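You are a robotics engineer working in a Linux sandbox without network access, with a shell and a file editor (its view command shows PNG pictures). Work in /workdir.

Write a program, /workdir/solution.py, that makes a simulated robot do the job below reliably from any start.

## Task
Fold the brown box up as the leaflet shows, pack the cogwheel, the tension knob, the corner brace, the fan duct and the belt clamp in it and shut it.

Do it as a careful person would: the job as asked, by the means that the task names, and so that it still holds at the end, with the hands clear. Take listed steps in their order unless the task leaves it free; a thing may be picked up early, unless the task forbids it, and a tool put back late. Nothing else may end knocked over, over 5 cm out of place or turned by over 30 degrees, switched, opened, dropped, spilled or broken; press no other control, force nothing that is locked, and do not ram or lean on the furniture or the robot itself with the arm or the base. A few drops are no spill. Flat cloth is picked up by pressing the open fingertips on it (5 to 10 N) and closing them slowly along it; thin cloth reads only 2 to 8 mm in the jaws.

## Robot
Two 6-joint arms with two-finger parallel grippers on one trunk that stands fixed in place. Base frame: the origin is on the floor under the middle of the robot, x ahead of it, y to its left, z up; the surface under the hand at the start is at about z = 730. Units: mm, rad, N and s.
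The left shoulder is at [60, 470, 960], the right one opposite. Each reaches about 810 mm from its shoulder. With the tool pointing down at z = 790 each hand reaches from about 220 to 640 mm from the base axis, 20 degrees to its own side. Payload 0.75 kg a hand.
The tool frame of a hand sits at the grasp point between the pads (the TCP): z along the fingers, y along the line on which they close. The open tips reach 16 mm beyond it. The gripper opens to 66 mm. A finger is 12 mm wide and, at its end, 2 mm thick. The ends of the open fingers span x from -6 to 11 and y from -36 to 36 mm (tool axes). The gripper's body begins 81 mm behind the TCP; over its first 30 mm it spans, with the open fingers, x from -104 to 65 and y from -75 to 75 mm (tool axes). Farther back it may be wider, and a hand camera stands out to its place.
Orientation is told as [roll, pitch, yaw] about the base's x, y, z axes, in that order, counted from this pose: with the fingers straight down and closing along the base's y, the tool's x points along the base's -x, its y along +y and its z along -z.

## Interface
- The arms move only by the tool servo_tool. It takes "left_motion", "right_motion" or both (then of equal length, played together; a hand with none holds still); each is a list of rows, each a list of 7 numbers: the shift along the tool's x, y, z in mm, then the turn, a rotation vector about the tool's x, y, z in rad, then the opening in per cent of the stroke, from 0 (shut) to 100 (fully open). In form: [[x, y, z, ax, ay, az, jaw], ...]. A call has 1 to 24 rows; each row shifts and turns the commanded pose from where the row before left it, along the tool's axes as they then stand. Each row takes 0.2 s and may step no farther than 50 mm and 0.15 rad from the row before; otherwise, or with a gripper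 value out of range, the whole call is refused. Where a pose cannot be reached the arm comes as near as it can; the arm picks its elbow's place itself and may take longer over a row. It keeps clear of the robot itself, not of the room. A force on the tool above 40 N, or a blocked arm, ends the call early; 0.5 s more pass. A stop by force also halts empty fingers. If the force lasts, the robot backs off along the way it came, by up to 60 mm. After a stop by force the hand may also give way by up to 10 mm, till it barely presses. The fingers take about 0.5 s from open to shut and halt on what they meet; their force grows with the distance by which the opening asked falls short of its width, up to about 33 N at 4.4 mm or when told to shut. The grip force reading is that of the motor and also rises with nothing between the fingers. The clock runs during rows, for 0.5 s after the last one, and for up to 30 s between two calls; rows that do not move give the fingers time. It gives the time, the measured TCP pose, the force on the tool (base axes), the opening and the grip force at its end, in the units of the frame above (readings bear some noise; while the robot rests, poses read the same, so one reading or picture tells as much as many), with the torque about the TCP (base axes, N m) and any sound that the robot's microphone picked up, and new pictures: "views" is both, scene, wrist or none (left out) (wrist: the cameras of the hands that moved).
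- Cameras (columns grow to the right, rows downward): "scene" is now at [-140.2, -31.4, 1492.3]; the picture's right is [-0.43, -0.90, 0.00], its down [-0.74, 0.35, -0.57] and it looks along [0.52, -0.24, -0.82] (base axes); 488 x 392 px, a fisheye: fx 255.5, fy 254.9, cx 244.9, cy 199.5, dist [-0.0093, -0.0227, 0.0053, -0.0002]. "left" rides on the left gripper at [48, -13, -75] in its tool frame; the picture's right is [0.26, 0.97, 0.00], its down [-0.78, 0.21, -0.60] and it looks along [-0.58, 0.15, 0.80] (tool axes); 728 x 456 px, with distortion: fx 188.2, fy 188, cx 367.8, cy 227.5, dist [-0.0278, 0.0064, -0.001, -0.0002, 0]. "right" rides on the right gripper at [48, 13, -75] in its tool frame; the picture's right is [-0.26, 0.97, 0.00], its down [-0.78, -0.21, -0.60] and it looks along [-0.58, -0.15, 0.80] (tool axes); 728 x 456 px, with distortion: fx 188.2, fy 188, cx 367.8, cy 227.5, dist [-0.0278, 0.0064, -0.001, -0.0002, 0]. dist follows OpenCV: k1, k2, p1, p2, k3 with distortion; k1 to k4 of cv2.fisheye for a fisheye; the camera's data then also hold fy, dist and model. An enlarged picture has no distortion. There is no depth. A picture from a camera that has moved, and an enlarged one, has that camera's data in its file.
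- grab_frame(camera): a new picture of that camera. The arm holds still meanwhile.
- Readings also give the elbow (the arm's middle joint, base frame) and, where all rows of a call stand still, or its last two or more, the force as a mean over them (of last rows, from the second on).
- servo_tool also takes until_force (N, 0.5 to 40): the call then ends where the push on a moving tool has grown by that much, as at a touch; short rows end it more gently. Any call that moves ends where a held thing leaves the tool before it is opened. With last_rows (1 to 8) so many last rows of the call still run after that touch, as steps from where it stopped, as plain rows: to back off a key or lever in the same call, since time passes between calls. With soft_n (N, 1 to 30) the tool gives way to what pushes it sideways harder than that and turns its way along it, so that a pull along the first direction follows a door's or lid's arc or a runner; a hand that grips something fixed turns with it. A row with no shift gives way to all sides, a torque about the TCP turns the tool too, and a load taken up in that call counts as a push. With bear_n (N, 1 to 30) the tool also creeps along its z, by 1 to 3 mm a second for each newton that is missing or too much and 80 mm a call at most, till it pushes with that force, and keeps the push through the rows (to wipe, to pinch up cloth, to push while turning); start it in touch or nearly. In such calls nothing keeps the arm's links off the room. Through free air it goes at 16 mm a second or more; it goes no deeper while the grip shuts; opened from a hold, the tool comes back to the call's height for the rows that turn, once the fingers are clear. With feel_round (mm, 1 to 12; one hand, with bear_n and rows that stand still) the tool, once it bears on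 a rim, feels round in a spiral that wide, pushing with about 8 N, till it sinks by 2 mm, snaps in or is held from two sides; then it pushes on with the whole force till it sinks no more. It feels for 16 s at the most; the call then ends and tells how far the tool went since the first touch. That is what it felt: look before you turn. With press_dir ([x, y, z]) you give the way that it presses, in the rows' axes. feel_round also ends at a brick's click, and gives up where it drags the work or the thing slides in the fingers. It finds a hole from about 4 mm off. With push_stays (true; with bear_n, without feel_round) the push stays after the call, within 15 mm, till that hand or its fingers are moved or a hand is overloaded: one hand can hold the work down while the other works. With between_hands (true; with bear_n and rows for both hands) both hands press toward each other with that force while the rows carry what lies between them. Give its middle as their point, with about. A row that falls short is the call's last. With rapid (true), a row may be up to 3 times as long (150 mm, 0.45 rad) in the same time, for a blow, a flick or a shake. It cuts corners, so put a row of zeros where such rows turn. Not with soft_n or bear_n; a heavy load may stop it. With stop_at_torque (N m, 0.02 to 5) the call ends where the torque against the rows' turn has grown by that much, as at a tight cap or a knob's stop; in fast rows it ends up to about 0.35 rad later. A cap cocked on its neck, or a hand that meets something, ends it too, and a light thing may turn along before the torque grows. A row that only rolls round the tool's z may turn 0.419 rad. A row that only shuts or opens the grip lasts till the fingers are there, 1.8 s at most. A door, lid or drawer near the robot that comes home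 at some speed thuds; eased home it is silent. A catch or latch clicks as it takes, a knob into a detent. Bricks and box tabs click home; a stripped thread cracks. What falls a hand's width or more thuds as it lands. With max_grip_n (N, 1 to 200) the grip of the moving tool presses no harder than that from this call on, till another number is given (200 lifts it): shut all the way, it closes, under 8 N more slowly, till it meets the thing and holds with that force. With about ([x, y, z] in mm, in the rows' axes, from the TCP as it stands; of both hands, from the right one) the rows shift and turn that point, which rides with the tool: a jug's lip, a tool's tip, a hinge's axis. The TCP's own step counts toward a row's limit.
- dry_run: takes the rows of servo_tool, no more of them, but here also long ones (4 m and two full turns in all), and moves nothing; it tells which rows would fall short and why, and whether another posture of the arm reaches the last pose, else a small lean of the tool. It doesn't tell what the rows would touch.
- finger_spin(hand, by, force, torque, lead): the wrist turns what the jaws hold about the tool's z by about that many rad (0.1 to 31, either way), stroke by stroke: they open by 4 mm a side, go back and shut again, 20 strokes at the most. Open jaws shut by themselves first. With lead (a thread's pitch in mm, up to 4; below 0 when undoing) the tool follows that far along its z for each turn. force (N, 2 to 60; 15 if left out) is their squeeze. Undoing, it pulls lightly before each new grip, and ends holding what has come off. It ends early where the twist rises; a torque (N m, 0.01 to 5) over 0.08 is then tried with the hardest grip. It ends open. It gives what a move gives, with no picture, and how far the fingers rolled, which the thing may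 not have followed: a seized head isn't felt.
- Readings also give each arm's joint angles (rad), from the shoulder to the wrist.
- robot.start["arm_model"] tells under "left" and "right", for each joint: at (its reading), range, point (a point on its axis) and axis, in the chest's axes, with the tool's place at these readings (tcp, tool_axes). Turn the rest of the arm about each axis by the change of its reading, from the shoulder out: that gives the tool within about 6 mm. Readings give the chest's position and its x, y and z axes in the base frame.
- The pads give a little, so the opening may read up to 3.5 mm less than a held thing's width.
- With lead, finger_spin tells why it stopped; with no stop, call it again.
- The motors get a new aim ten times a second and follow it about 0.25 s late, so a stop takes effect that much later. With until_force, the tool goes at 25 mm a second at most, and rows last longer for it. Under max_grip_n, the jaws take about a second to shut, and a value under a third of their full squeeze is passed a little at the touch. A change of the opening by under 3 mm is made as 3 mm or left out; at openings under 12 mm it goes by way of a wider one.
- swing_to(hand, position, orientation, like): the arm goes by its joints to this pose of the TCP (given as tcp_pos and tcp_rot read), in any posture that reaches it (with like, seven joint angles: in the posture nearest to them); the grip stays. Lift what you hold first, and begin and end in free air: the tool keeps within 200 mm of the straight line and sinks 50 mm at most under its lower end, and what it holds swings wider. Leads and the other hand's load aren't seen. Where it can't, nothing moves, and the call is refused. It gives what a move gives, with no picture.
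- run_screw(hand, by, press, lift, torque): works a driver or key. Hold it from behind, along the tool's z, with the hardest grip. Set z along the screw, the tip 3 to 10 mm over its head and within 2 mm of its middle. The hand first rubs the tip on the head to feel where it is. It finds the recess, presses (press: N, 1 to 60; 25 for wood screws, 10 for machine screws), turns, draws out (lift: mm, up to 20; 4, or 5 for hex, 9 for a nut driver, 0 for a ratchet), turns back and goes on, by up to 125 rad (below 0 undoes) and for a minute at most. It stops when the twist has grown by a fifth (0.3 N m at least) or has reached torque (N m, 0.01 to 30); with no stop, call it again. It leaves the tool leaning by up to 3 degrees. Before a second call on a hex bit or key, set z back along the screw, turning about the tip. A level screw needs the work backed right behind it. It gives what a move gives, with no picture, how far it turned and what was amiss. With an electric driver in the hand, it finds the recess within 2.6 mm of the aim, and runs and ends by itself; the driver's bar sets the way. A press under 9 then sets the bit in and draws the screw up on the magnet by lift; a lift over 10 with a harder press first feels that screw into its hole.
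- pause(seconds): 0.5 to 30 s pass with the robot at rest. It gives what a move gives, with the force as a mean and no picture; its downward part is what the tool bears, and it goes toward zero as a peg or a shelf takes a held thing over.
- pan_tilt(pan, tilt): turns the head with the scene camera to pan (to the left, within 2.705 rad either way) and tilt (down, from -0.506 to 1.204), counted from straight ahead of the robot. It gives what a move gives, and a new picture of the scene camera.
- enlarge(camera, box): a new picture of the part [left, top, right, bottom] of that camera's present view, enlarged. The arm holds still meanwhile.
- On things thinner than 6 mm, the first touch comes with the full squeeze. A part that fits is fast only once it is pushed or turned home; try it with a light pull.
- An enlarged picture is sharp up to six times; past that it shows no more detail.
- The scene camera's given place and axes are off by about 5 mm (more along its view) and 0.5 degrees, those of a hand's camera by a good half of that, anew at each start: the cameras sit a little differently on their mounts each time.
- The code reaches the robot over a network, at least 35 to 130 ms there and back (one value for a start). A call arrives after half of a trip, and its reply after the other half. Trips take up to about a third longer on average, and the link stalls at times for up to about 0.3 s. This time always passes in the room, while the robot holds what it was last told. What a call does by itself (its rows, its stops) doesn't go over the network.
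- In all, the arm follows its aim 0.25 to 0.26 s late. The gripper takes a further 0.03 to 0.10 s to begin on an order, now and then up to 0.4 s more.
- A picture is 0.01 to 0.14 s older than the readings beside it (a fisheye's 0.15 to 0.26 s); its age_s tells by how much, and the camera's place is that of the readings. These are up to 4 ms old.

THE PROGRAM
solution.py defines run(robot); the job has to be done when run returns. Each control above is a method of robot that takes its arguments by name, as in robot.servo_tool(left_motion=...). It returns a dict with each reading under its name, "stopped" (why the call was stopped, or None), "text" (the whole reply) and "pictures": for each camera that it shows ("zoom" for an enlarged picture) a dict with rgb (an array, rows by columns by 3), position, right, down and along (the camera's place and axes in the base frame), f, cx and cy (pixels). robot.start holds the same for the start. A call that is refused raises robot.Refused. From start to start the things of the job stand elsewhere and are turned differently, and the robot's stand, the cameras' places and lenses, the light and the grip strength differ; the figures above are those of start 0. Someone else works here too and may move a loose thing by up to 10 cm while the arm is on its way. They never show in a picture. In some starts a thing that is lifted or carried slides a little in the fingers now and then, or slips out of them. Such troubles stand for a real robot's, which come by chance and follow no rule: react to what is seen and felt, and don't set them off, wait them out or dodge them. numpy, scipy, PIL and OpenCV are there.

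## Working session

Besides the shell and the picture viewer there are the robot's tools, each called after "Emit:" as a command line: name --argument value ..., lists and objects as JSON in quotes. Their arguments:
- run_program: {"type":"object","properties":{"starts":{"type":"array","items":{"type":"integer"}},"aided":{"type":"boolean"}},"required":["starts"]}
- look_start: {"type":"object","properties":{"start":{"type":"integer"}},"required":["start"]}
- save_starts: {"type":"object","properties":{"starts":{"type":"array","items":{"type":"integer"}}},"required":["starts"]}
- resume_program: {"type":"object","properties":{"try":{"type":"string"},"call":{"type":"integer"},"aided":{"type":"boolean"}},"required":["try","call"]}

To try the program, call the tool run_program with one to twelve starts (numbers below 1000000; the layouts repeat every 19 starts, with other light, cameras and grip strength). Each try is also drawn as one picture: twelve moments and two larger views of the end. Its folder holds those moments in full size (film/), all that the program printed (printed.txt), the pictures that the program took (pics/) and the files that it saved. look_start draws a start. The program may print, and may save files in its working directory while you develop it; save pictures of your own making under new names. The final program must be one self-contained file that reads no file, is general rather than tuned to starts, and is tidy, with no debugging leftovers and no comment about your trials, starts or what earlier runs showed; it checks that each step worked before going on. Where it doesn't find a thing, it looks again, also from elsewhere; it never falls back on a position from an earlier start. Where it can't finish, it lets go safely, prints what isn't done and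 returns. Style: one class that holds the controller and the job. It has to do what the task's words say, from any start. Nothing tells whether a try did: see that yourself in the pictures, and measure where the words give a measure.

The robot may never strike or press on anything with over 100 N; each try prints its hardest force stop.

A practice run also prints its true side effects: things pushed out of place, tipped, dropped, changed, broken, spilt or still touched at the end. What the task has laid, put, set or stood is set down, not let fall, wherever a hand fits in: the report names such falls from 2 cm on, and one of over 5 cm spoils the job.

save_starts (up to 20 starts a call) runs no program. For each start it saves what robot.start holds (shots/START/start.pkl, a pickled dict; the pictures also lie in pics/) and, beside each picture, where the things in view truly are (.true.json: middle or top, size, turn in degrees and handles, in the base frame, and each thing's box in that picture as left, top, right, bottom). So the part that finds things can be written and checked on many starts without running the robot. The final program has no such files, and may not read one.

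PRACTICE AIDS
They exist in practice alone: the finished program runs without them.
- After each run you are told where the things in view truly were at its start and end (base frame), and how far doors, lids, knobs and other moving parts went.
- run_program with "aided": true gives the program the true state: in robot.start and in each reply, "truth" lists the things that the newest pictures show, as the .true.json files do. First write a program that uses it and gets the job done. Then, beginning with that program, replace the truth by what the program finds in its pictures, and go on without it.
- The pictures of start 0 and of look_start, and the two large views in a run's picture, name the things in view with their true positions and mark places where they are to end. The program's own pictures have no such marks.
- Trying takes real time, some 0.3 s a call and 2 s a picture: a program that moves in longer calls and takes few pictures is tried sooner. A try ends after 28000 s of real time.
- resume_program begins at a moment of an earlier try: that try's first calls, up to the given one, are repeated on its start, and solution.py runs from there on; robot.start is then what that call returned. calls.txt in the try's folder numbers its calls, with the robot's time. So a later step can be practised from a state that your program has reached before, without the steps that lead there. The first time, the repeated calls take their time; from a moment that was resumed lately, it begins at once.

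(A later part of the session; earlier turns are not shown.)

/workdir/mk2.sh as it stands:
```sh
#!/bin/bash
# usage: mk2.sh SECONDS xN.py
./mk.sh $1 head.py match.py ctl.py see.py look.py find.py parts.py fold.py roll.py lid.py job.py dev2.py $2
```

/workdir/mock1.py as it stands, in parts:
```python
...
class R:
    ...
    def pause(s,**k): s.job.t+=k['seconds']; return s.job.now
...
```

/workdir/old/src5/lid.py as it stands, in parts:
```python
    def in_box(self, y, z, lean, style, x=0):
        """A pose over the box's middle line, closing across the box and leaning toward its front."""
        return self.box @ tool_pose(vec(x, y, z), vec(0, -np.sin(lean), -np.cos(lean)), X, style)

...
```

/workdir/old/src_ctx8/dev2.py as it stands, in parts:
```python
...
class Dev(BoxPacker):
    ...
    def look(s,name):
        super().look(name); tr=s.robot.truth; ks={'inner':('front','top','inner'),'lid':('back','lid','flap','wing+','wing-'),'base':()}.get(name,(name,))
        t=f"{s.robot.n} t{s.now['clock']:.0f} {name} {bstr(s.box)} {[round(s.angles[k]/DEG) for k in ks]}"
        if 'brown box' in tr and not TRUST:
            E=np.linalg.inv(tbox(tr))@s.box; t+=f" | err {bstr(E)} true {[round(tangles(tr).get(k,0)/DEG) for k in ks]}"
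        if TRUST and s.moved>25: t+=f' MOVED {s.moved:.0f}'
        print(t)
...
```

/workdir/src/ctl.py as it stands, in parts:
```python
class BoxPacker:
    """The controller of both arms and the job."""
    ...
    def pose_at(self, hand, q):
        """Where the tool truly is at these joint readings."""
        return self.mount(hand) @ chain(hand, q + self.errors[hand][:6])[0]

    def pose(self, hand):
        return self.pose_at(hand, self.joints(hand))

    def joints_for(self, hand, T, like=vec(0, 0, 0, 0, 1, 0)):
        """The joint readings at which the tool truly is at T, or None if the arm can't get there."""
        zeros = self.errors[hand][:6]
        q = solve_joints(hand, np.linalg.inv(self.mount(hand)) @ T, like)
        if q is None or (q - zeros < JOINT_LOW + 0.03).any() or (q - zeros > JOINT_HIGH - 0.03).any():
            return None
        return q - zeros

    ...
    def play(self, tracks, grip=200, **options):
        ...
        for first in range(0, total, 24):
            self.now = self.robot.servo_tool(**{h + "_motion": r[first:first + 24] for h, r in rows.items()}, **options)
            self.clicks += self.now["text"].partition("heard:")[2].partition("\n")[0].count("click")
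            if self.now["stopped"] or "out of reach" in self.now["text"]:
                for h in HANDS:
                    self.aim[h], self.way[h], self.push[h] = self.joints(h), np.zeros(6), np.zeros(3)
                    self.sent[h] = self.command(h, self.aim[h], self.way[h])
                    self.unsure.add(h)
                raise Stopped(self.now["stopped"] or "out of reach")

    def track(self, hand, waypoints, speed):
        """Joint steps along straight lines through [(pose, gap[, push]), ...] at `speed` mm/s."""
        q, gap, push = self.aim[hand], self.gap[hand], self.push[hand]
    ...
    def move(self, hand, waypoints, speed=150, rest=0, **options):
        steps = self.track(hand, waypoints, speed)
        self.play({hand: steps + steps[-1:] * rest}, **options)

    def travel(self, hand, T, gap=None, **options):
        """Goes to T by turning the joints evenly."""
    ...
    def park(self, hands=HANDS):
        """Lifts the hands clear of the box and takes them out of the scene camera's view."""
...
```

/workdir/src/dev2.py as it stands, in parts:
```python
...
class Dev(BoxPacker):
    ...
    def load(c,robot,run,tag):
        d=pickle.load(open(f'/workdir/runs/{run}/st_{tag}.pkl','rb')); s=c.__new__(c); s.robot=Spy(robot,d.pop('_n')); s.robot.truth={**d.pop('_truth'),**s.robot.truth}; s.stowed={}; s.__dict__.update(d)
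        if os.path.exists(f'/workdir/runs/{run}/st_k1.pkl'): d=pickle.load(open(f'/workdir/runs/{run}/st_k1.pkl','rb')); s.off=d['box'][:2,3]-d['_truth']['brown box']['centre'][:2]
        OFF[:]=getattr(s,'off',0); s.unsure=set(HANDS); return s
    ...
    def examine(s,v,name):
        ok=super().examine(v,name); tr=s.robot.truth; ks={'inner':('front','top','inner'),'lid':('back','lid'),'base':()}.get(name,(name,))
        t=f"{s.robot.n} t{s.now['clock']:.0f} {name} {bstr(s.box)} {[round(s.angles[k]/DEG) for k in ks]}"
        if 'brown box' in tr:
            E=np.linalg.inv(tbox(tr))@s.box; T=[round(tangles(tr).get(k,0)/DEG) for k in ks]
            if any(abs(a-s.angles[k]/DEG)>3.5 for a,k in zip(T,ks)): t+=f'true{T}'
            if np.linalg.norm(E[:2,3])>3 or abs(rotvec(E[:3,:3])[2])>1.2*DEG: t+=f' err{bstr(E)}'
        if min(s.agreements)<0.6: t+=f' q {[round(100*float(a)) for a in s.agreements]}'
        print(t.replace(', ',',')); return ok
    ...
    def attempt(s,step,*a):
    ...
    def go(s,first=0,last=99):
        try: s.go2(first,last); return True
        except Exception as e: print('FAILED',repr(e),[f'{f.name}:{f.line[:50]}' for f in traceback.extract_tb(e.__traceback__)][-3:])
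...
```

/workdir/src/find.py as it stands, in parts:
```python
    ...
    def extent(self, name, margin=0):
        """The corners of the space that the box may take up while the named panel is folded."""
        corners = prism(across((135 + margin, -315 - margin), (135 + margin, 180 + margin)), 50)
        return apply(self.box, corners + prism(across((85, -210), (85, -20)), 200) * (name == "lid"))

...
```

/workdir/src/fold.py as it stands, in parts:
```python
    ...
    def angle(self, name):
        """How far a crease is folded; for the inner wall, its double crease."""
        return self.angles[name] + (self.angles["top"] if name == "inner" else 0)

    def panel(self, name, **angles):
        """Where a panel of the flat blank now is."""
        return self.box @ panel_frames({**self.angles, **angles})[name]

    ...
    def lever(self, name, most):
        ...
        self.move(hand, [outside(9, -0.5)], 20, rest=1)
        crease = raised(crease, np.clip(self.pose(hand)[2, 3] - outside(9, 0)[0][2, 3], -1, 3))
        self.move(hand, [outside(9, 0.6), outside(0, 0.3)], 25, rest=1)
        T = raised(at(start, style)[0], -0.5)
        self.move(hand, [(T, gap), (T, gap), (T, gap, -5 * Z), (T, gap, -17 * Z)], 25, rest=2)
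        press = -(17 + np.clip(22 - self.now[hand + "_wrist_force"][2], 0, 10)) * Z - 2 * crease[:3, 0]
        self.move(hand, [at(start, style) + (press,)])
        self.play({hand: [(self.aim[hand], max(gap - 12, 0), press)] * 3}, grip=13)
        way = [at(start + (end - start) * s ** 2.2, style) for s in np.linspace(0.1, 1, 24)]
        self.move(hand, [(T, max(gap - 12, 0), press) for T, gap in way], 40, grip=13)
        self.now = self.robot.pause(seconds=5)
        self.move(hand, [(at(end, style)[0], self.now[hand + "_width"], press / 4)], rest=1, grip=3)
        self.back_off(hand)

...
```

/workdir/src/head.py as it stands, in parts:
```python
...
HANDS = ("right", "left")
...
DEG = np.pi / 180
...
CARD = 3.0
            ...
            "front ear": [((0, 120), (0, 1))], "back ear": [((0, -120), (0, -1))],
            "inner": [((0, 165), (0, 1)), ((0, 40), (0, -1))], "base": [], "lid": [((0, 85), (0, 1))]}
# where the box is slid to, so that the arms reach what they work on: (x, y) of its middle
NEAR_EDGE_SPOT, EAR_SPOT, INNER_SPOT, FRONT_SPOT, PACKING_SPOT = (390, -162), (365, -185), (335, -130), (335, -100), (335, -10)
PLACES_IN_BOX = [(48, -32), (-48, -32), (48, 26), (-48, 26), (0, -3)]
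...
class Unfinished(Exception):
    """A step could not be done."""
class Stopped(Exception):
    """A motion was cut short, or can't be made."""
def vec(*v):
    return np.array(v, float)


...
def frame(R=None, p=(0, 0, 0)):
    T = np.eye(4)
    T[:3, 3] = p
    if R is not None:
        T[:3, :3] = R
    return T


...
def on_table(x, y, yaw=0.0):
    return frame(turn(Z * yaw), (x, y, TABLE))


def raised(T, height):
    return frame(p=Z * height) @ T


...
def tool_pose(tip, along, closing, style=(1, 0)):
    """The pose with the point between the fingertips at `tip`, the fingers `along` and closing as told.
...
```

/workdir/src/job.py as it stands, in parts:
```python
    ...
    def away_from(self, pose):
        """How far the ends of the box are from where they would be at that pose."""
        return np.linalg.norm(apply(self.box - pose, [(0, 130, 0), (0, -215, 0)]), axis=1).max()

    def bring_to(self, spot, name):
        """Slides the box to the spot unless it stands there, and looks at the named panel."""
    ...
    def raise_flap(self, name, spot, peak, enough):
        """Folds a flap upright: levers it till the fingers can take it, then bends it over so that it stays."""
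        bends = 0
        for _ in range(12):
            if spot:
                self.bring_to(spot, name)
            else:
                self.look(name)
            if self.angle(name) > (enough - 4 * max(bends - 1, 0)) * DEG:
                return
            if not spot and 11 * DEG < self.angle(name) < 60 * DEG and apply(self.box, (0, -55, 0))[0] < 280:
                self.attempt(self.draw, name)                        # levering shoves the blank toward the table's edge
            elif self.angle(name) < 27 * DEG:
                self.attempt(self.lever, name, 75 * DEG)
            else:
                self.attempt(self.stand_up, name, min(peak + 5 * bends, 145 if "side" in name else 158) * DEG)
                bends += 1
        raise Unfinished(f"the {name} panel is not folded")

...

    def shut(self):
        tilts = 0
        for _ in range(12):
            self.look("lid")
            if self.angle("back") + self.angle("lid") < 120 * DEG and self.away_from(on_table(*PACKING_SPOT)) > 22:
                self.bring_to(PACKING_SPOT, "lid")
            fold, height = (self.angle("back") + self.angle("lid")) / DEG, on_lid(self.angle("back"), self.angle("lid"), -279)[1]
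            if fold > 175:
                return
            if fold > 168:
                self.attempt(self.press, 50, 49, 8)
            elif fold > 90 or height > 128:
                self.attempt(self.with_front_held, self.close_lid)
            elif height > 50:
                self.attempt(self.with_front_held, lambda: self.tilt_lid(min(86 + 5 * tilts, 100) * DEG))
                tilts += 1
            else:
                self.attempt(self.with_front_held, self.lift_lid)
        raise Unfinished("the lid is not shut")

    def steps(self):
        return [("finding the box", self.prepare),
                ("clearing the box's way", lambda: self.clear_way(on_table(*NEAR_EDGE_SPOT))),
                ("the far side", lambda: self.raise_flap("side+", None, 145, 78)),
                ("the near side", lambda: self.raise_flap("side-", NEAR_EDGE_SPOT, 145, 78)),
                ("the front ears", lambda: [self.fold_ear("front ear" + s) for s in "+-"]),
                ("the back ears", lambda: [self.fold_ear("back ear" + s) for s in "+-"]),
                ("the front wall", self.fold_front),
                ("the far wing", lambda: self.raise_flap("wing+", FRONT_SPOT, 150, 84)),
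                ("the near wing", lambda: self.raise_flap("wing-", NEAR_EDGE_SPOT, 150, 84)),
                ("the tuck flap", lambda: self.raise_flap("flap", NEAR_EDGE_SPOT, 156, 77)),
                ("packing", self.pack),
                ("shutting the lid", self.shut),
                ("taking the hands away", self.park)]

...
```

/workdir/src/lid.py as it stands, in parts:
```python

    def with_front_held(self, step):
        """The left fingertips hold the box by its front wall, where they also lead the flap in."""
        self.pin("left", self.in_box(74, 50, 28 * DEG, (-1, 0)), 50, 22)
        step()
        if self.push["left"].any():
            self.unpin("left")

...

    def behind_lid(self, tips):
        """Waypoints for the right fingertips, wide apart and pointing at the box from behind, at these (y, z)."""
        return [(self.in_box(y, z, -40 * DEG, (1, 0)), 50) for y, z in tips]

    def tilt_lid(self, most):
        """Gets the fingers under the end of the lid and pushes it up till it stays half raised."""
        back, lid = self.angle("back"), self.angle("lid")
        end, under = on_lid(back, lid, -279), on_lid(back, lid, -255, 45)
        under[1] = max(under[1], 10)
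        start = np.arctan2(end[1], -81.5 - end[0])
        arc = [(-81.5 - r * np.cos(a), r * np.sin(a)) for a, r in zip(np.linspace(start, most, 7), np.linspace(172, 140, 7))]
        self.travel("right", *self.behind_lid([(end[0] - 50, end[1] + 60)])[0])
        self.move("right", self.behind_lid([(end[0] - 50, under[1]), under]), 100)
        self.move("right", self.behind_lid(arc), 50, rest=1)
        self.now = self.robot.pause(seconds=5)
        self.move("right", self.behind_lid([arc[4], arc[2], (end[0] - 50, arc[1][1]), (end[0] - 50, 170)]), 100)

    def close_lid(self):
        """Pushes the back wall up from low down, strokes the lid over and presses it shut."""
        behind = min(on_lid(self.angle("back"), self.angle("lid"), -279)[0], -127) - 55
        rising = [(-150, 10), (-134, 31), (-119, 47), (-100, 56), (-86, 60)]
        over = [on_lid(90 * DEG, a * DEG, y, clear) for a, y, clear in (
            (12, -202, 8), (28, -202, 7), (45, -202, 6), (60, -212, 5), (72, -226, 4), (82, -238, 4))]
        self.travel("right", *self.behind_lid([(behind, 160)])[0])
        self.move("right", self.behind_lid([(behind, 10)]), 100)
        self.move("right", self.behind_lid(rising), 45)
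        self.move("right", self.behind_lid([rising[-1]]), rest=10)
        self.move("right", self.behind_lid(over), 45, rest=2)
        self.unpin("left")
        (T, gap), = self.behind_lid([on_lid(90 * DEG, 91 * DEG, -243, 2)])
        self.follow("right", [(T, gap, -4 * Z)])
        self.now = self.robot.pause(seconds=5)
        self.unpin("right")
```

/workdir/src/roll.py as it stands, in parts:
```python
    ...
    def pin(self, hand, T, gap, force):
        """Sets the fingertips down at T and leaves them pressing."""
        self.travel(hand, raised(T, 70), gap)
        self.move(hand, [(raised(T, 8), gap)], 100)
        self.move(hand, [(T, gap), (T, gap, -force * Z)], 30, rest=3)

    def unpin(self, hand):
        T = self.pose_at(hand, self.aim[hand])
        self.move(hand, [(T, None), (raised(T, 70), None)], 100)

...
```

```bash
cd /workdir; cp -r src old/src_ctx9; python3 - <<'E'
import re
s=open('src/lid.py').read()
a=s.index('    def with_front_held'); b=s.index('    def behind_lid')
s=s[:a]+'''    def raise_back(self):
        """Swings the back wall and the lid up as one, by the far wing, while the left fingers hold the floor down."""
        hand, start, lid, slant = "right", self.angle("back"), self.angle("lid"), 55 * DEG

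        def at(back):
            return (self.panel("lid", back=back, lid=lid * (1 - (back - start) / (np.pi / 2)))
                    @ tool_pose(vec(82, -180, 16), vec(0, np.cos(slant), -np.sin(slant)), X, (-1, 0)))

        self.pin("left", frame(p=-45 * self.box[:3, 0]) @ self.in_box(-10, CARD, 15 * DEG, (-1, 0)), 8, 22)
        T = at(start)
        self.travel(hand, T @ frame(p=(0, 0, -55)), 30)
        self.move(hand, [(T, 30), (T, 0)], 80, rest=3)
        self.move(hand, [(at(a), 0) for a in np.linspace(start, 82 * DEG, 9)[1:]], 60)
        self.now = self.robot.pause(seconds=10)
        T = at(48 * DEG)
        self.move(hand, [(at(65 * DEG), 0), (T, 0), (T, 30), (T, 30), (T @ frame(p=(0, 0, -55)), 30)], 80)
        self.unpin("left")

'''+s[b:]
a=s.index('    def tilt_lid'); b=s.index('    def close_lid')
s=s[:a]+s[b:]
s=s.replace('''        """Pushes the back wall up from low down, strokes the lid over and presses it shut."""
''','''        """Pushes the back wall up from low down, strokes the lid over and presses it shut.

        The left fingertips hold the box by its front wall, where they also lead the flap in."""
        self.pin("left", self.in_box(74, 50, 28 * DEG, (-1, 0)), 50, 22)
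''')
open('src/lid.py','w').write(s)

s=open('src/job.py').read()
a=s.index('    def shut(self)'); b=s.index('    def steps')
s=s[:a]+'''    def fold_back(self):
        for _ in range(5):
            self.bring_to(FRONT_SPOT, "back")
            if self.angle("back") > 30 * DEG:
                return
            self.attempt(self.raise_back)
        raise Unfinished("the back wall is not raised")

    def shut(self):
        for _ in range(8):
            self.look("lid")
            if self.angle("back") + self.angle("lid") < 120 * DEG and self.away_from(on_table(*PACKING_SPOT)) > 22:
                self.bring_to(PACKING_SPOT, "lid")
            fold = (self.angle("back") + self.angle("lid")) / DEG
            if fold > 175:
                return
            if fold > 168:
                self.attempt(self.press, 50, 49, 8)
            else:
                self.attempt(self.close_lid)
        raise Unfinished("the lid is not shut")

'''+s[b:]
s=s.replace('NEAR_EDGE_SPOT, 156, 77)),','NEAR_EDGE_SPOT, 124, 62)),\n                ("the back wall", self.fold_back),')
open('src/job.py','w').write(s)

s=open('src/head.py').read()
s=s.replace('"base": [], "lid": [((0, 85), (0, 1))]}','"base": [], "back": [((0, -40), (0, 1))], "lid": [((0, 85), (0, 1))]}')
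open('src/head.py','w').write(s)
s=open('src/find.py').read()
s=s.replace('''* (name == "lid"))''','''* (name in ("back", "lid") or self.angles["back"] > 20 * DEG))''')
open('src/find.py','w').write(s)
s=open('src/dev2.py').read()
s=s.replace("'lid':('back','lid'),","'lid':('back','lid'),'back':('back','lid'),")
open('src/dev2.py','w').write(s)
E
cat > src/x28.py <<'E'
def run(robot):
    global TRACE,CHUNK,ZMAX,FULL
    d=Dev.load(robot,'063_start23','517'); TRACE=('wing-',); CHUNK=5; ZMAX=30; FULL=1; d.QUIET=('shift','stand_up')
    d.LIMIT=2; d.go(8,8); TRACE=False; d.LIMIT=99; d.go(8,9)
    TRACE=('back','lid','flap'); CHUNK=10; ZMAX=300; FULL=0; d.LIMIT=6; d.go(10,10); d.LIMIT=3; d.go(12,12)
    TRACE=False; d.park(); robot.grab_frame(camera='scene')
E
./mk2.sh 3000 x28.py; cat mk.sh
```

```text
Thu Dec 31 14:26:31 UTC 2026
#!/bin/bash
# usage: mk.sh SECONDS file... -> solution.py with a hard wall-clock watchdog
T=$1; shift
{ echo "import faulthandler; faulthandler.dump_traceback_later($T, exit=True)"; for f in "$@"; do cat src/$f; echo; done; } > solution.py
python3 -m py_compile solution.py && date
```

Emit:
resume_program --try "063_start23" --call 517 --aided true

```text
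start 23: the program ran to its end; ended at 1783 s after 244 calls; force stops 2, the hardest at 40 N; side effects: none; picture: runs/070_start23/film.png
truly, at the start (base frame, mm): brown box middle [350.0, -141.0, 731.0], turned 165.0 degrees; cogwheel middle [459.0, 105.0, 738.0], turned 20.0 degrees; brown box inside top [350.0, -142.0, 733.0], turned 165.0 degrees; tension knob middle [385.0, 124.0, 738.0], turned 110.0 degrees; corner brace middle [350.0, 237.0, 739.0], turned -96.0 degrees; fan duct middle [529.0, 185.0, 738.0], turned -88.0 degrees; belt clamp middle [307.0, 127.0, 738.0], turned -105.0 degrees; brown box front wall middle [377.0, -40.0, 731.0], turned to -0.0 degrees (shut 90.0, open 0.0); brown box right side middle [245.0, -113.0, 731.0], turned to -0.0 degrees (shut 90.0, open 0.0); brown box wall top middle [384.0, -15.0, 731.0], turned to -0.0 degrees (shut 90.0, open 0.0); bed spacer middle [390.0, 325.0, 738.0], turned -90.0 degrees; brown box right front ear middle [272.0, -10.0, 731.0], turned to -0.0 degrees (shut 90.0, open 0.0); brown box inner wall middle [390.0, 10.0, 731.0], turned to -0.0 degrees (shut 90.0, open 0.0); brown box left side middle [456.0, -169.0, 731.0], turned to 0.0 degrees (shut 90.0, open 0.0); top bearing middle [325.0, 310.0, 735.0], turned -90.0 degrees; brown box back wall middle [324.0, -242.0, 731.0], turned to -0.0 degrees (shut 90.0, open 0.0)
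truly, at the end (base frame, mm): brown box middle [335.0, 200.0, 732.0], turned 178.0 degrees; cogwheel middle [459.0, 105.0, 738.0], turned 20.0 degrees; brown box inside top [335.0, 199.0, 733.0], turned 178.0 degrees; tension knob middle [393.0, 301.0, 738.0], turned 107.0 degrees; corner brace middle [349.0, 293.0, 739.0], turned -129.0 degrees; fan duct middle [529.0, 185.0, 738.0], turned -88.0 degrees; belt clamp middle [302.0, 311.0, 738.0], turned -91.0 degrees; brown box wall top middle [338.0, 279.0, 776.0], turned to 93.4 degrees (shut 90.0, open 0.0); bed plate middle [315.0, 395.0, 734.0], turned -94.0 degrees; bed spacer middle [390.0, 425.0, 738.0], turned -90.0 degrees; bed spacer middle [390.0, 375.0, 738.0], turned -90.0 degrees; brown box front wall middle [338.0, 282.0, 754.0], turned to 89.4 degrees (shut 90.0, open 0.0); brown box inner wall middle [338.0, 275.0, 754.0], turned to 85.7 degrees (shut 90.0, open 0.0); bed spacer middle [390.0, 331.0, 738.0], turned -91.0 degrees; top bearing middle [326.0, 314.0, 735.0], turned -93.0 degrees; brown box left front ear middle [396.0, 276.0, 754.0], turned to 89.6 degrees (shut 90.0, open 0.0)
truly, parts that move: brown box front wall turns from 90 (shut) to 0 (open) degrees: -0 at the start, -0.1 to 91.1 on the way, 89.4 at the end; brown box right side turns from 90 (shut) to 0 (open) degrees: -0 at the start, -0 to 142.6 on the way, 89.6 at the end; brown box wall top turns from 90 (shut) to 0 (open) degrees: -0 at the start, -0 to 97.3 on the way, 93.4 at the end; brown box right front ear turns from 90 (shut) to 0 (open) degrees: -0 at the start, -13.6 to 146.2 on the way, 89.6 at the end; brown box inner wall turns from 90 (shut) to 0 (open) degrees: -0 at the start, -0.1 to 109.3 on the way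, 85.7 at the end; brown box left side turns from 90 (shut) to 0 (open) degrees: 0 at the start, 0 to 143.2 on the way, 90.1 at the end; brown box back wall turns from 90 (shut) to 0 (open) degrees: -0 at the start, -1.2 to 4.3 on the way, -0.3 at the end; brown box lid flap turns from 90 (shut) to 0 (open) degrees: 0 at the start, 0 to 123 on the way, 72.6 at the end
```

```bash
cd /workdir; ./lg 070
```

```text
##### 070_start23 
== 8 the near wing (call 517) (391,-160,-1.8) [3] > 522 lever wing-
524r -124,-215,8|-68,-215,14 w57 F2,2,5 (392,-159,-2.0) 1
525r -126,-216,0|-69,-216,6 w57 F-1,-1,7  1
526r -119,-213,1|-62,-214,7 w57 F-8,-3,3 (393,-159,-1.0) 1
527r -121,-215,-1|-64,-215,2 w57 F-0,1,8  1
528r -120,-214,-1|-64,-215,2 w57 F2,2,16  1
529r -117,-215,-1|-64,-216,2 w53 F-3,4,14 (392,-159,-1.0) 1
530r -118,-215,0|-67,-215,2 w50 F-7,-3,18  3
531r -117,-215,3|-67,-215,2 w50 F-8,-1,18  7
532r -116,-215,9|-67,-215,2 w50 F-13,-1,19  16
533r -113,-215,16|-67,-215,2 w48 F-19,-3,28  29 !! 534 (right hand):  40 N
534r -114,-214,30|-68,-215,3 w53 F-2,0,14 (397,-159,-1.0) 18 STOP lever self.move(hand, [(T, max(gap - 12, 0), press) for T, gap in (398,-160,-0.5) [13]true[18] > 541 lever wing-
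543r -121,-216,8|-65,-215,14 w56 F3,2,6 (399,-159,-1.0) 18
544r -123,-217,1|-68,-217,6 w56 F-1,0,6  18
545r -116,-214,3|-61,-215,9 w56 F-8,-3,4 (401,-158,0.0) 18
546r -122,-217,-0|-66,-217,2 w56 F-1,-1,9  18
547r -121,-217,-0|-66,-217,2 w56 F-1,-2,14  18
548r -115,-217,-0|-67,-217,2 w47 F-3,-2,15 (399,-158,0.0) 20
549r -114,-216,1|-68,-217,2 w46 F-4,-2,12  21
550r -114,-217,3|-68,-217,2 w46 F-8,-2,15  26
551r -112,-217,8|-68,-217,2 w44 F-14,-3,21  35
552r -110,-217,15|-69,-217,2 w43 F-17,-4,25 (401,-158,0.0) 48
553r -105,-217,22|-72,-217,3 w38 F-21,-3,29 (407,-157,0.0) 64
555r -105,-217,26|-72,-217,6 w38 F-5,-2,2 (410,-156,0.0) 35 (409,-157,0.1) [31]true[35] FAILED Unfinished('limit') ['<lambda>:("the near wing", lambda: self.raise_flap("wing-",', 'raise_flap:self.attempt(self.stand_up, name, min(peak + 5 * b', "attempt:if s.LIMIT<0: raise Unfinished('limit')"]
== 8 the near wing (call 561) (409,-157,0.1) [32] > 565 stand_up wing- (410,-161,-0.8) [86]
== 9 the tuck flap (call 579) > 582 shift (391,-166,-0.6) [3] > 591 lever flap (391,-158,-0.6) [20] > 607 lever flap (395,-146,-0.9) [30]true[34] > 623 stand_up flap (397,-146,-1.3) [74] END cpu 37 {'front': 89, 'side-': 90, 'top': 93, 'front ear-': 90, 'inner': 86, 'side+': 90, 'back': 0, 'flap': 73, 'lid': 0, 'wing+': 93, 'wing-': 86, 'back ear-': 80, 'front ear+': 90, 'back ear+': 86}
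== 10 the back wall (call 636) > 639 shift (338,-102,-1.1) [0,0] > 648 raise_back :: 650 ['left hand out of reach, approached as far as the arm can: row 14 (row 14: the arm would meet the other arm; short by 7.0 mm and 0.017 rad)'] STOP raise_back self.pin("left", frame(p=-45 * self.box[:3, 0]) @ self.in_bo out of reach :: 651 ['right hand out of reach, approached as far as the arm can: row 1 (row 1: the arm would meet the other arm; short by 5.0 mm and 0.017 rad)'] :: 652 ['right hand out of reach, approached as far as the arm can: row 1 (row 1: the arm would meet the other arm; short by 4.0 mm and 0.017 rad)'] :: 653 ['right hand out of reach, approached as far as the arm can: row 1 (row 1: the arm would meet the other arm; short by 4.0 mm and 0.017 rad)'] :: 654 ['left hand out of reach, approached as far as the arm can: row 2 (row 2: the arm would meet the other arm; short by 15.0 mm and 0.0 rad)'] :: 655 ['left hand out of reach, approached as far as the arm can: row 1 (row 1: the arm would meet the other arm; short by 12.0 mm and 0.017 rad)'] :: 656 ['left hand out of reach, approached as far as the arm can: row 1 (row 1: the arm would meet the other arm; short by 12.0 mm and 0.017 rad)'] !! refused 657 swing_to it found no way there; nothing moved (337,-102,-1.1) [0,0] > 664 raise_back :: 665 ['left hand out of reach, approached as far as the arm can: row 14 (row 14: the arm would meet the other arm; short by 10.0 mm and 0.017 rad)'] STOP raise_back self.pin("left", frame(p=-45 * self.box[:3, 0]) @ self.in_bo out of reach :: 666 ['right hand out of reach, approached as far as the arm can: row 1 (row 1: the arm would meet the other arm; short by 4.0 mm and 0.017 rad)'] :: 667 ['right hand out of reach, approached as far as the arm can: row 1 (row 1: the arm would meet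 the other arm; short by 4.0 mm and 0.017 rad)'] :: 668 ['right hand out of reach, approached as far as the arm can: row 1 (row 1: the arm would meet the other arm; short by 4.0 mm and 0.017 rad)'] :: 669 ['left hand out of reach, approached as far as the arm can: row 2 (row 2: the arm would meet the other arm; short by 14.0 mm and 0.0 rad)'] :: 670 ['left hand out of reach, approached as far as the arm can: row 1 (row 1: the arm would meet the other arm; short by 11.0 mm and 0.017 rad)'] :: 671 ['left hand out of reach, approached as far as the arm can: row 1 (row 1: the arm would meet the other arm; short by 10.0 mm and 0.017 rad)'] !! refused 672 swing_to it found no way there; nothing moved (338,-102,-1.1) [0,0] > 679 raise_back :: 680 ['left hand out of reach, approached as far as the arm can: row 14 (row 14: the arm would meet the other arm; short by 15.0 mm and 0.035 rad)'] STOP raise_back self.pin("left", frame(p=-45 * self.box[:3, 0]) @ self.in_bo out of reach :: 681 ['right hand out of reach, approached as far as the arm can: row 1 (row 1: the arm would meet the other arm; short by 4.0 mm and 0.017 rad)'] :: 682 ['right hand out of reach, approached as far as the arm can: row 1 (row 1: the arm would meet the other arm; short by 5.0 mm and 0.0 rad)'] :: 683 ['right hand out of reach, approached as far as the arm can: row 1 (row 1: the arm would meet the other arm; short by 5.0 mm and 0.0 rad)'] :: 684 ['left hand out of reach, approached as far as the arm can: row 1 (row 1: the arm would meet the other arm; short by 5.0 mm and 0.0 rad)'] :: 685 ['left hand out of reach, approached as far as the arm can: row 1 (row 1: the arm would meet the other arm; short by 11.0 mm and 0.017 rad)'] :: 686 ['left hand out of reach, approached as far as the arm can: row 1 (row 1: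 the arm would meet the other arm; short by 11.0 mm and 0.017 rad)'] !! refused 687 swing_to it found no way there; nothing moved (338,-102,-0.9) [0,0] > 694 raise_back :: 695 ['left hand out of reach, approached as far as the arm can: row 14 (row 14: the arm would meet the other arm; short by 16.0 mm and 0.035 rad)'] STOP raise_back self.pin("left", frame(p=-45 * self.box[:3, 0]) @ self.in_bo out of reach :: 696 ['right hand out of reach, approached as far as the arm can: row 1 (row 1: the arm would meet the other arm; short by 3.0 mm and 0.017 rad)'] :: 697 ['right hand out of reach, approached as far as the arm can: row 1 (row 1: the arm would meet the other arm; short by 4.0 mm and 0.017 rad)'] :: 698 ['right hand out of reach, approached as far as the arm can: row 1 (row 1: the arm would meet the other arm; short by 4.0 mm and 0.017 rad)'] :: 699 ['left hand out of reach, approached as far as the arm can: row 2 (row 2: the arm would meet the other arm; short by 15.0 mm and 0.0 rad)'] :: 700 ['left hand out of reach, approached as far as the arm can: row 1 (row 1: the arm would meet the other arm; short by 10.0 mm and 0.017 rad)'] :: 701 ['left hand out of reach, approached as far as the arm can: row 1 (row 1: the arm would meet the other arm; short by 12.0 mm and 0.017 rad)'] (337,-102,-0.9) [0,0] > 708 raise_back :: 709 ['left hand out of reach, approached as far as the arm can: row 14 (row 14: the arm would meet the other arm; short by 13.0 mm and 0.035 rad)'] STOP raise_back self.pin("left", frame(p=-45 * self.box[:3, 0]) @ self.in_bo out of reach :: 710 ['right hand out of reach, approached as far as the arm can: row 1 (row 1: the arm would meet the other arm; short by 5.0 mm and 0.017 rad)'] :: 711 ['right hand out of reach, approached as far as the arm can: row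 1 (row 1: the arm would meet the other arm; short by 5.0 mm and 0.017 rad)'] :: 712 ['right hand out of reach, approached as far as the arm can: row 1 (row 1: the arm would meet the other arm; short by 5.0 mm and 0.017 rad)'] :: 713 ['left hand out of reach, approached as far as the arm can: row 2 (row 2: the arm would meet the other arm; short by 13.0 mm and 0.0 rad)'] :: 714 ['left hand out of reach, approached as far as the arm can: row 1 (row 1: the arm would meet the other arm; short by 21.0 mm and 0.017 rad)'] :: 715 ['left hand out of reach, approached as far as the arm can: row 1 (row 1: the arm would meet the other arm; short by 18.0 mm and 0.017 rad)'] FAILED Unfinished('the back wall is not raised') ['attempt:step(*args)', 'told:try: f()', 'fold_back:raise Unfinished("the back wall is not raised")']
== 12 shutting the lid (call 715) (338,-102,-0.9) [0,0] > 725 shift (336,-10,-0.5) [0,0] > 735 close_lid
740r -336,11 w50 F-0,6 (336,-8,-1.0) -0,-0,73
741r -281,11 w50 F-3,5 (339,25,-1.0) 4,3,73
742r -282,12 w50 F-6,6 (340,123,-1.0) 4,3,73
743r -273,61 w50 F-9,5 (339,177,-1.0) 19,6,73
744r -273,60 w50 F-7,4 (338,178,-1.0) 18,7,73
745r -248,111 w50 F-8,4 (336,200,-2.0) -0,0,73
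746r -181,69 w50 F-10,5  -0,0,73
747l -137,119 w50 F1,-6  -0,0,73
748r -179,44 w50 F-9,5  -0,0,73
749r -175,47 w50 F-8,2  -0,0,73
751r -170,119 w50 F-1,-6  -0,0,73 ?? locate 754 q 0.47 moved 44 (296,8,-1.3) ?? locate 754 q 0.46 moved 69 (295,45,14.5) ?? locate 756 q 0.78 moved 37 (302,3,-2.6) (298,2,-2.6) [90,87]true[0,0] err(-31,-199,-0.6) q [56,41] END cpu 88 {'front': 89, 'side-': 90, 'top': 93, 'front ear-': 90, 'inner': 86, 'side+': 90, 'back': 0, 'flap': 73, 'lid': 0, 'wing+': 93, 'wing-': 86, 'back ear-': 67, 'front ear+': 90, 'back ear+': 81}
```

```bash
cd /workdir
python3 - <<'E'
s=open('src/lid.py').read()
s=s.replace('''        self.pin("left", frame(p=-45''','''        self.park(["right"])
        self.pin("left", frame(p=-45''')
s=s.replace('''        self.pin("left", self.in_box(74''','''        self.park(["right"])
        self.pin("left", self.in_box(74''')
open('src/lid.py','w').write(s)
s=open('src/ctl.py').read()
s=s.replace('''                raise Stopped(self.now["stopped"] or "out of reach")
''','''                raise Stopped(self.now["stopped"] or "out of reach")
            if any(self.push[h].any() and (self.pose_at(h, self.aim[h]) - self.pose(h))[2, 3] > 8 for h in HANDS if h not in tracks):
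                raise Stopped("the box has slid from under the hand that held it")
''')
open('src/ctl.py','w').write(s)
s=open('src/fold.py').read()
s=s.replace('s ** 2.2, style) for s in np.linspace(0.1, 1, 24)]','s ** 3, style) for s in np.linspace(0.15, 1, 44)]')
s=s.replace('''        way = [at(start''','''        # the jaws need time to take up the slack as the outer fingertip leaves the table
        way = [at(start''')
open('src/fold.py','w').write(s)
s=open('src/job.py').read()
s=s.replace('FRONT_SPOT, 150, 84','FRONT_SPOT, 152, 87').replace('NEAR_EDGE_SPOT, 150, 84','NEAR_EDGE_SPOT, 155, 87').replace('else 158)','else 160)')
s=s.replace('''            else:
                self.attempt(self.close_lid)
''','''            elif fold > 25:
                self.attempt(self.close_lid)
''')
open('src/job.py','w').write(s)
E
cat > m2.py <<'E'
import pickle,numpy as np
src=''.join(open('src/'+f).read()+'\n' for f in 'head.py match.py ctl.py see.py look.py find.py parts.py fold.py roll.py lid.py job.py'.split())
exec(src)
np.set_printoptions(precision=2,suppress=True)
class R: start=pickle.load(open('shots/0/start.pkl','rb'))
b=BoxPacker(R)
for dx,dy in ((0,0),(15,15),(-15,-15),(15,-15)):
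    b.box=on_table(335+dx,-100+dy)
    L=frame(p=-45*b.box[:3,0])@b.in_box(-10,CARD,15*DEG,(-1,0))
    print('left',b.joints_for('left',L),b.joints_for('left',raised(L,70)))
    for a in (0,40,82):
        T=b.panel('lid',back=a*DEG)@tool_pose(vec(82,-180,16),vec(0,np.cos(55*DEG),-np.sin(55*DEG)),X,(-1,0))
        print(' ',a,b.joints_for('right',T), b.joints_for('right',T@frame(p=(0,0,-55))) is not None)
E
python3 m2.py
```

```text
left [1.16 1.08 0.86 0.13 0.97 2.67] [1.16 0.97 0.84 0.12 1.1  2.69]
  0 [ 0.18  0.56  2.04  1.05  0.71 -2.27] True
  40 [ 0.59  0.47  1.74 -0.09  0.98 -0.93] True
  82 [ 0.9   1.01  0.86 -0.51  1.92 -0.69] False
left [1.12 1.04 0.93 0.14 0.93 2.62] [1.12 0.93 0.91 0.13 1.07 2.64]
  0 [ 0.21  0.6   1.97  1.02  0.72 -2.2 ] True
  40 [ 0.6   0.53  1.63 -0.08  1.03 -0.92] True
  82 [ 0.89  1.14  0.6  -0.54  2.03 -0.76] False
left [1.19 1.12 0.77 0.11 1.01 2.71] [1.19 1.01 0.75 0.11 1.14 2.73]
  0 [ 0.15  0.54  2.11  1.07  0.7  -2.34] True
  40 [ 0.58  0.42  1.83 -0.09  0.94 -0.93] True
  82 [ 0.9   0.92  1.05 -0.49  1.84 -0.63] True
left None [1.14 1.1  0.59 0.11 1.22 2.69]
  0 [ 0.14  0.59  1.99  0.99  0.75 -2.25] True
  40 [ 0.55  0.49  1.71 -0.09  0.99 -0.97] True
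  82 [ 0.86  1.    0.88 -0.53  1.89 -0.71] False
```

```bash
cd /workdir; sed -i 's/self.in_box(-10, CARD, 15 \* DEG/self.in_box(0, CARD, 20 * DEG/; s/np.linspace(start, 82 \* DEG, 9)/np.linspace(start, 80 * DEG, 9)/' src/lid.py
sed -i 's/self.bring_to(FRONT_SPOT, "back")/self.bring_to(BACK_SPOT, "back")/' src/job.py
python3 - <<'E'
s=open('/workdir/src/head.py').read()
s=s.replace('''NEAR_EDGE_SPOT, EAR_SPOT, INNER_SPOT, FRONT_SPOT, PACKING_SPOT = (390, -162), (365, -185), (335, -130), (335, -100), (335, -10)''','''NEAR_EDGE_SPOT, EAR_SPOT, INNER_SPOT, FRONT_SPOT = (390, -162), (365, -185), (335, -130), (335, -100)
BACK_SPOT, PACKING_SPOT = (325, -108), (335, -10)''')
open('/workdir/src/head.py','w').write(s)
E
sed -i 's/335+dx,-100+dy/325+dx,-108+dy/; s/in_box(-10,CARD,15/in_box(0,CARD,20/; s/(0,40,82)/(80,)/' m2.py; python3 m2.py
cat > src/x29.py <<'E'
def run(robot):
    global TRACE,CHUNK
    d=Dev(robot); d.QUIET=('shift','stand_up','carry','press')
    if d.go(0,9):
        TRACE=('back','lid','flap'); CHUNK=10; d.LIMIT=5
        if d.go(10,10):
            d.LIMIT=99
            if d.go(11,11): d.LIMIT=4; TRACE=('back','lid','flap','wing+','wing-'); d.go(12,13)
E
./mk2.sh 5000 x29.py
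```

```text
left [1.16 0.99 1.06 0.2  0.78 2.61] [1.16 0.87 1.05 0.17 0.91 2.64]
  80 [ 0.89  0.92  1.03 -0.48  1.82 -0.65] True
left [1.12 0.96 1.11 0.22 0.76 2.56] [1.12 0.84 1.1  0.19 0.89 2.6 ]
  80 [ 0.89  1.01  0.84 -0.49  1.9  -0.7 ] False
left [1.19 1.02 0.99 0.17 0.81 2.66] [1.19 0.91 0.98 0.16 0.94 2.69]
  80 [ 0.9   0.84  1.19 -0.47  1.75 -0.61] True
left [1.15 1.08 0.88 0.19 0.87 2.62] [1.15 0.96 0.87 0.17 1.   2.65]
  80 [ 0.85  0.91  1.05 -0.5   1.8  -0.67] True
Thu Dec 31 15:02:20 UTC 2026
```

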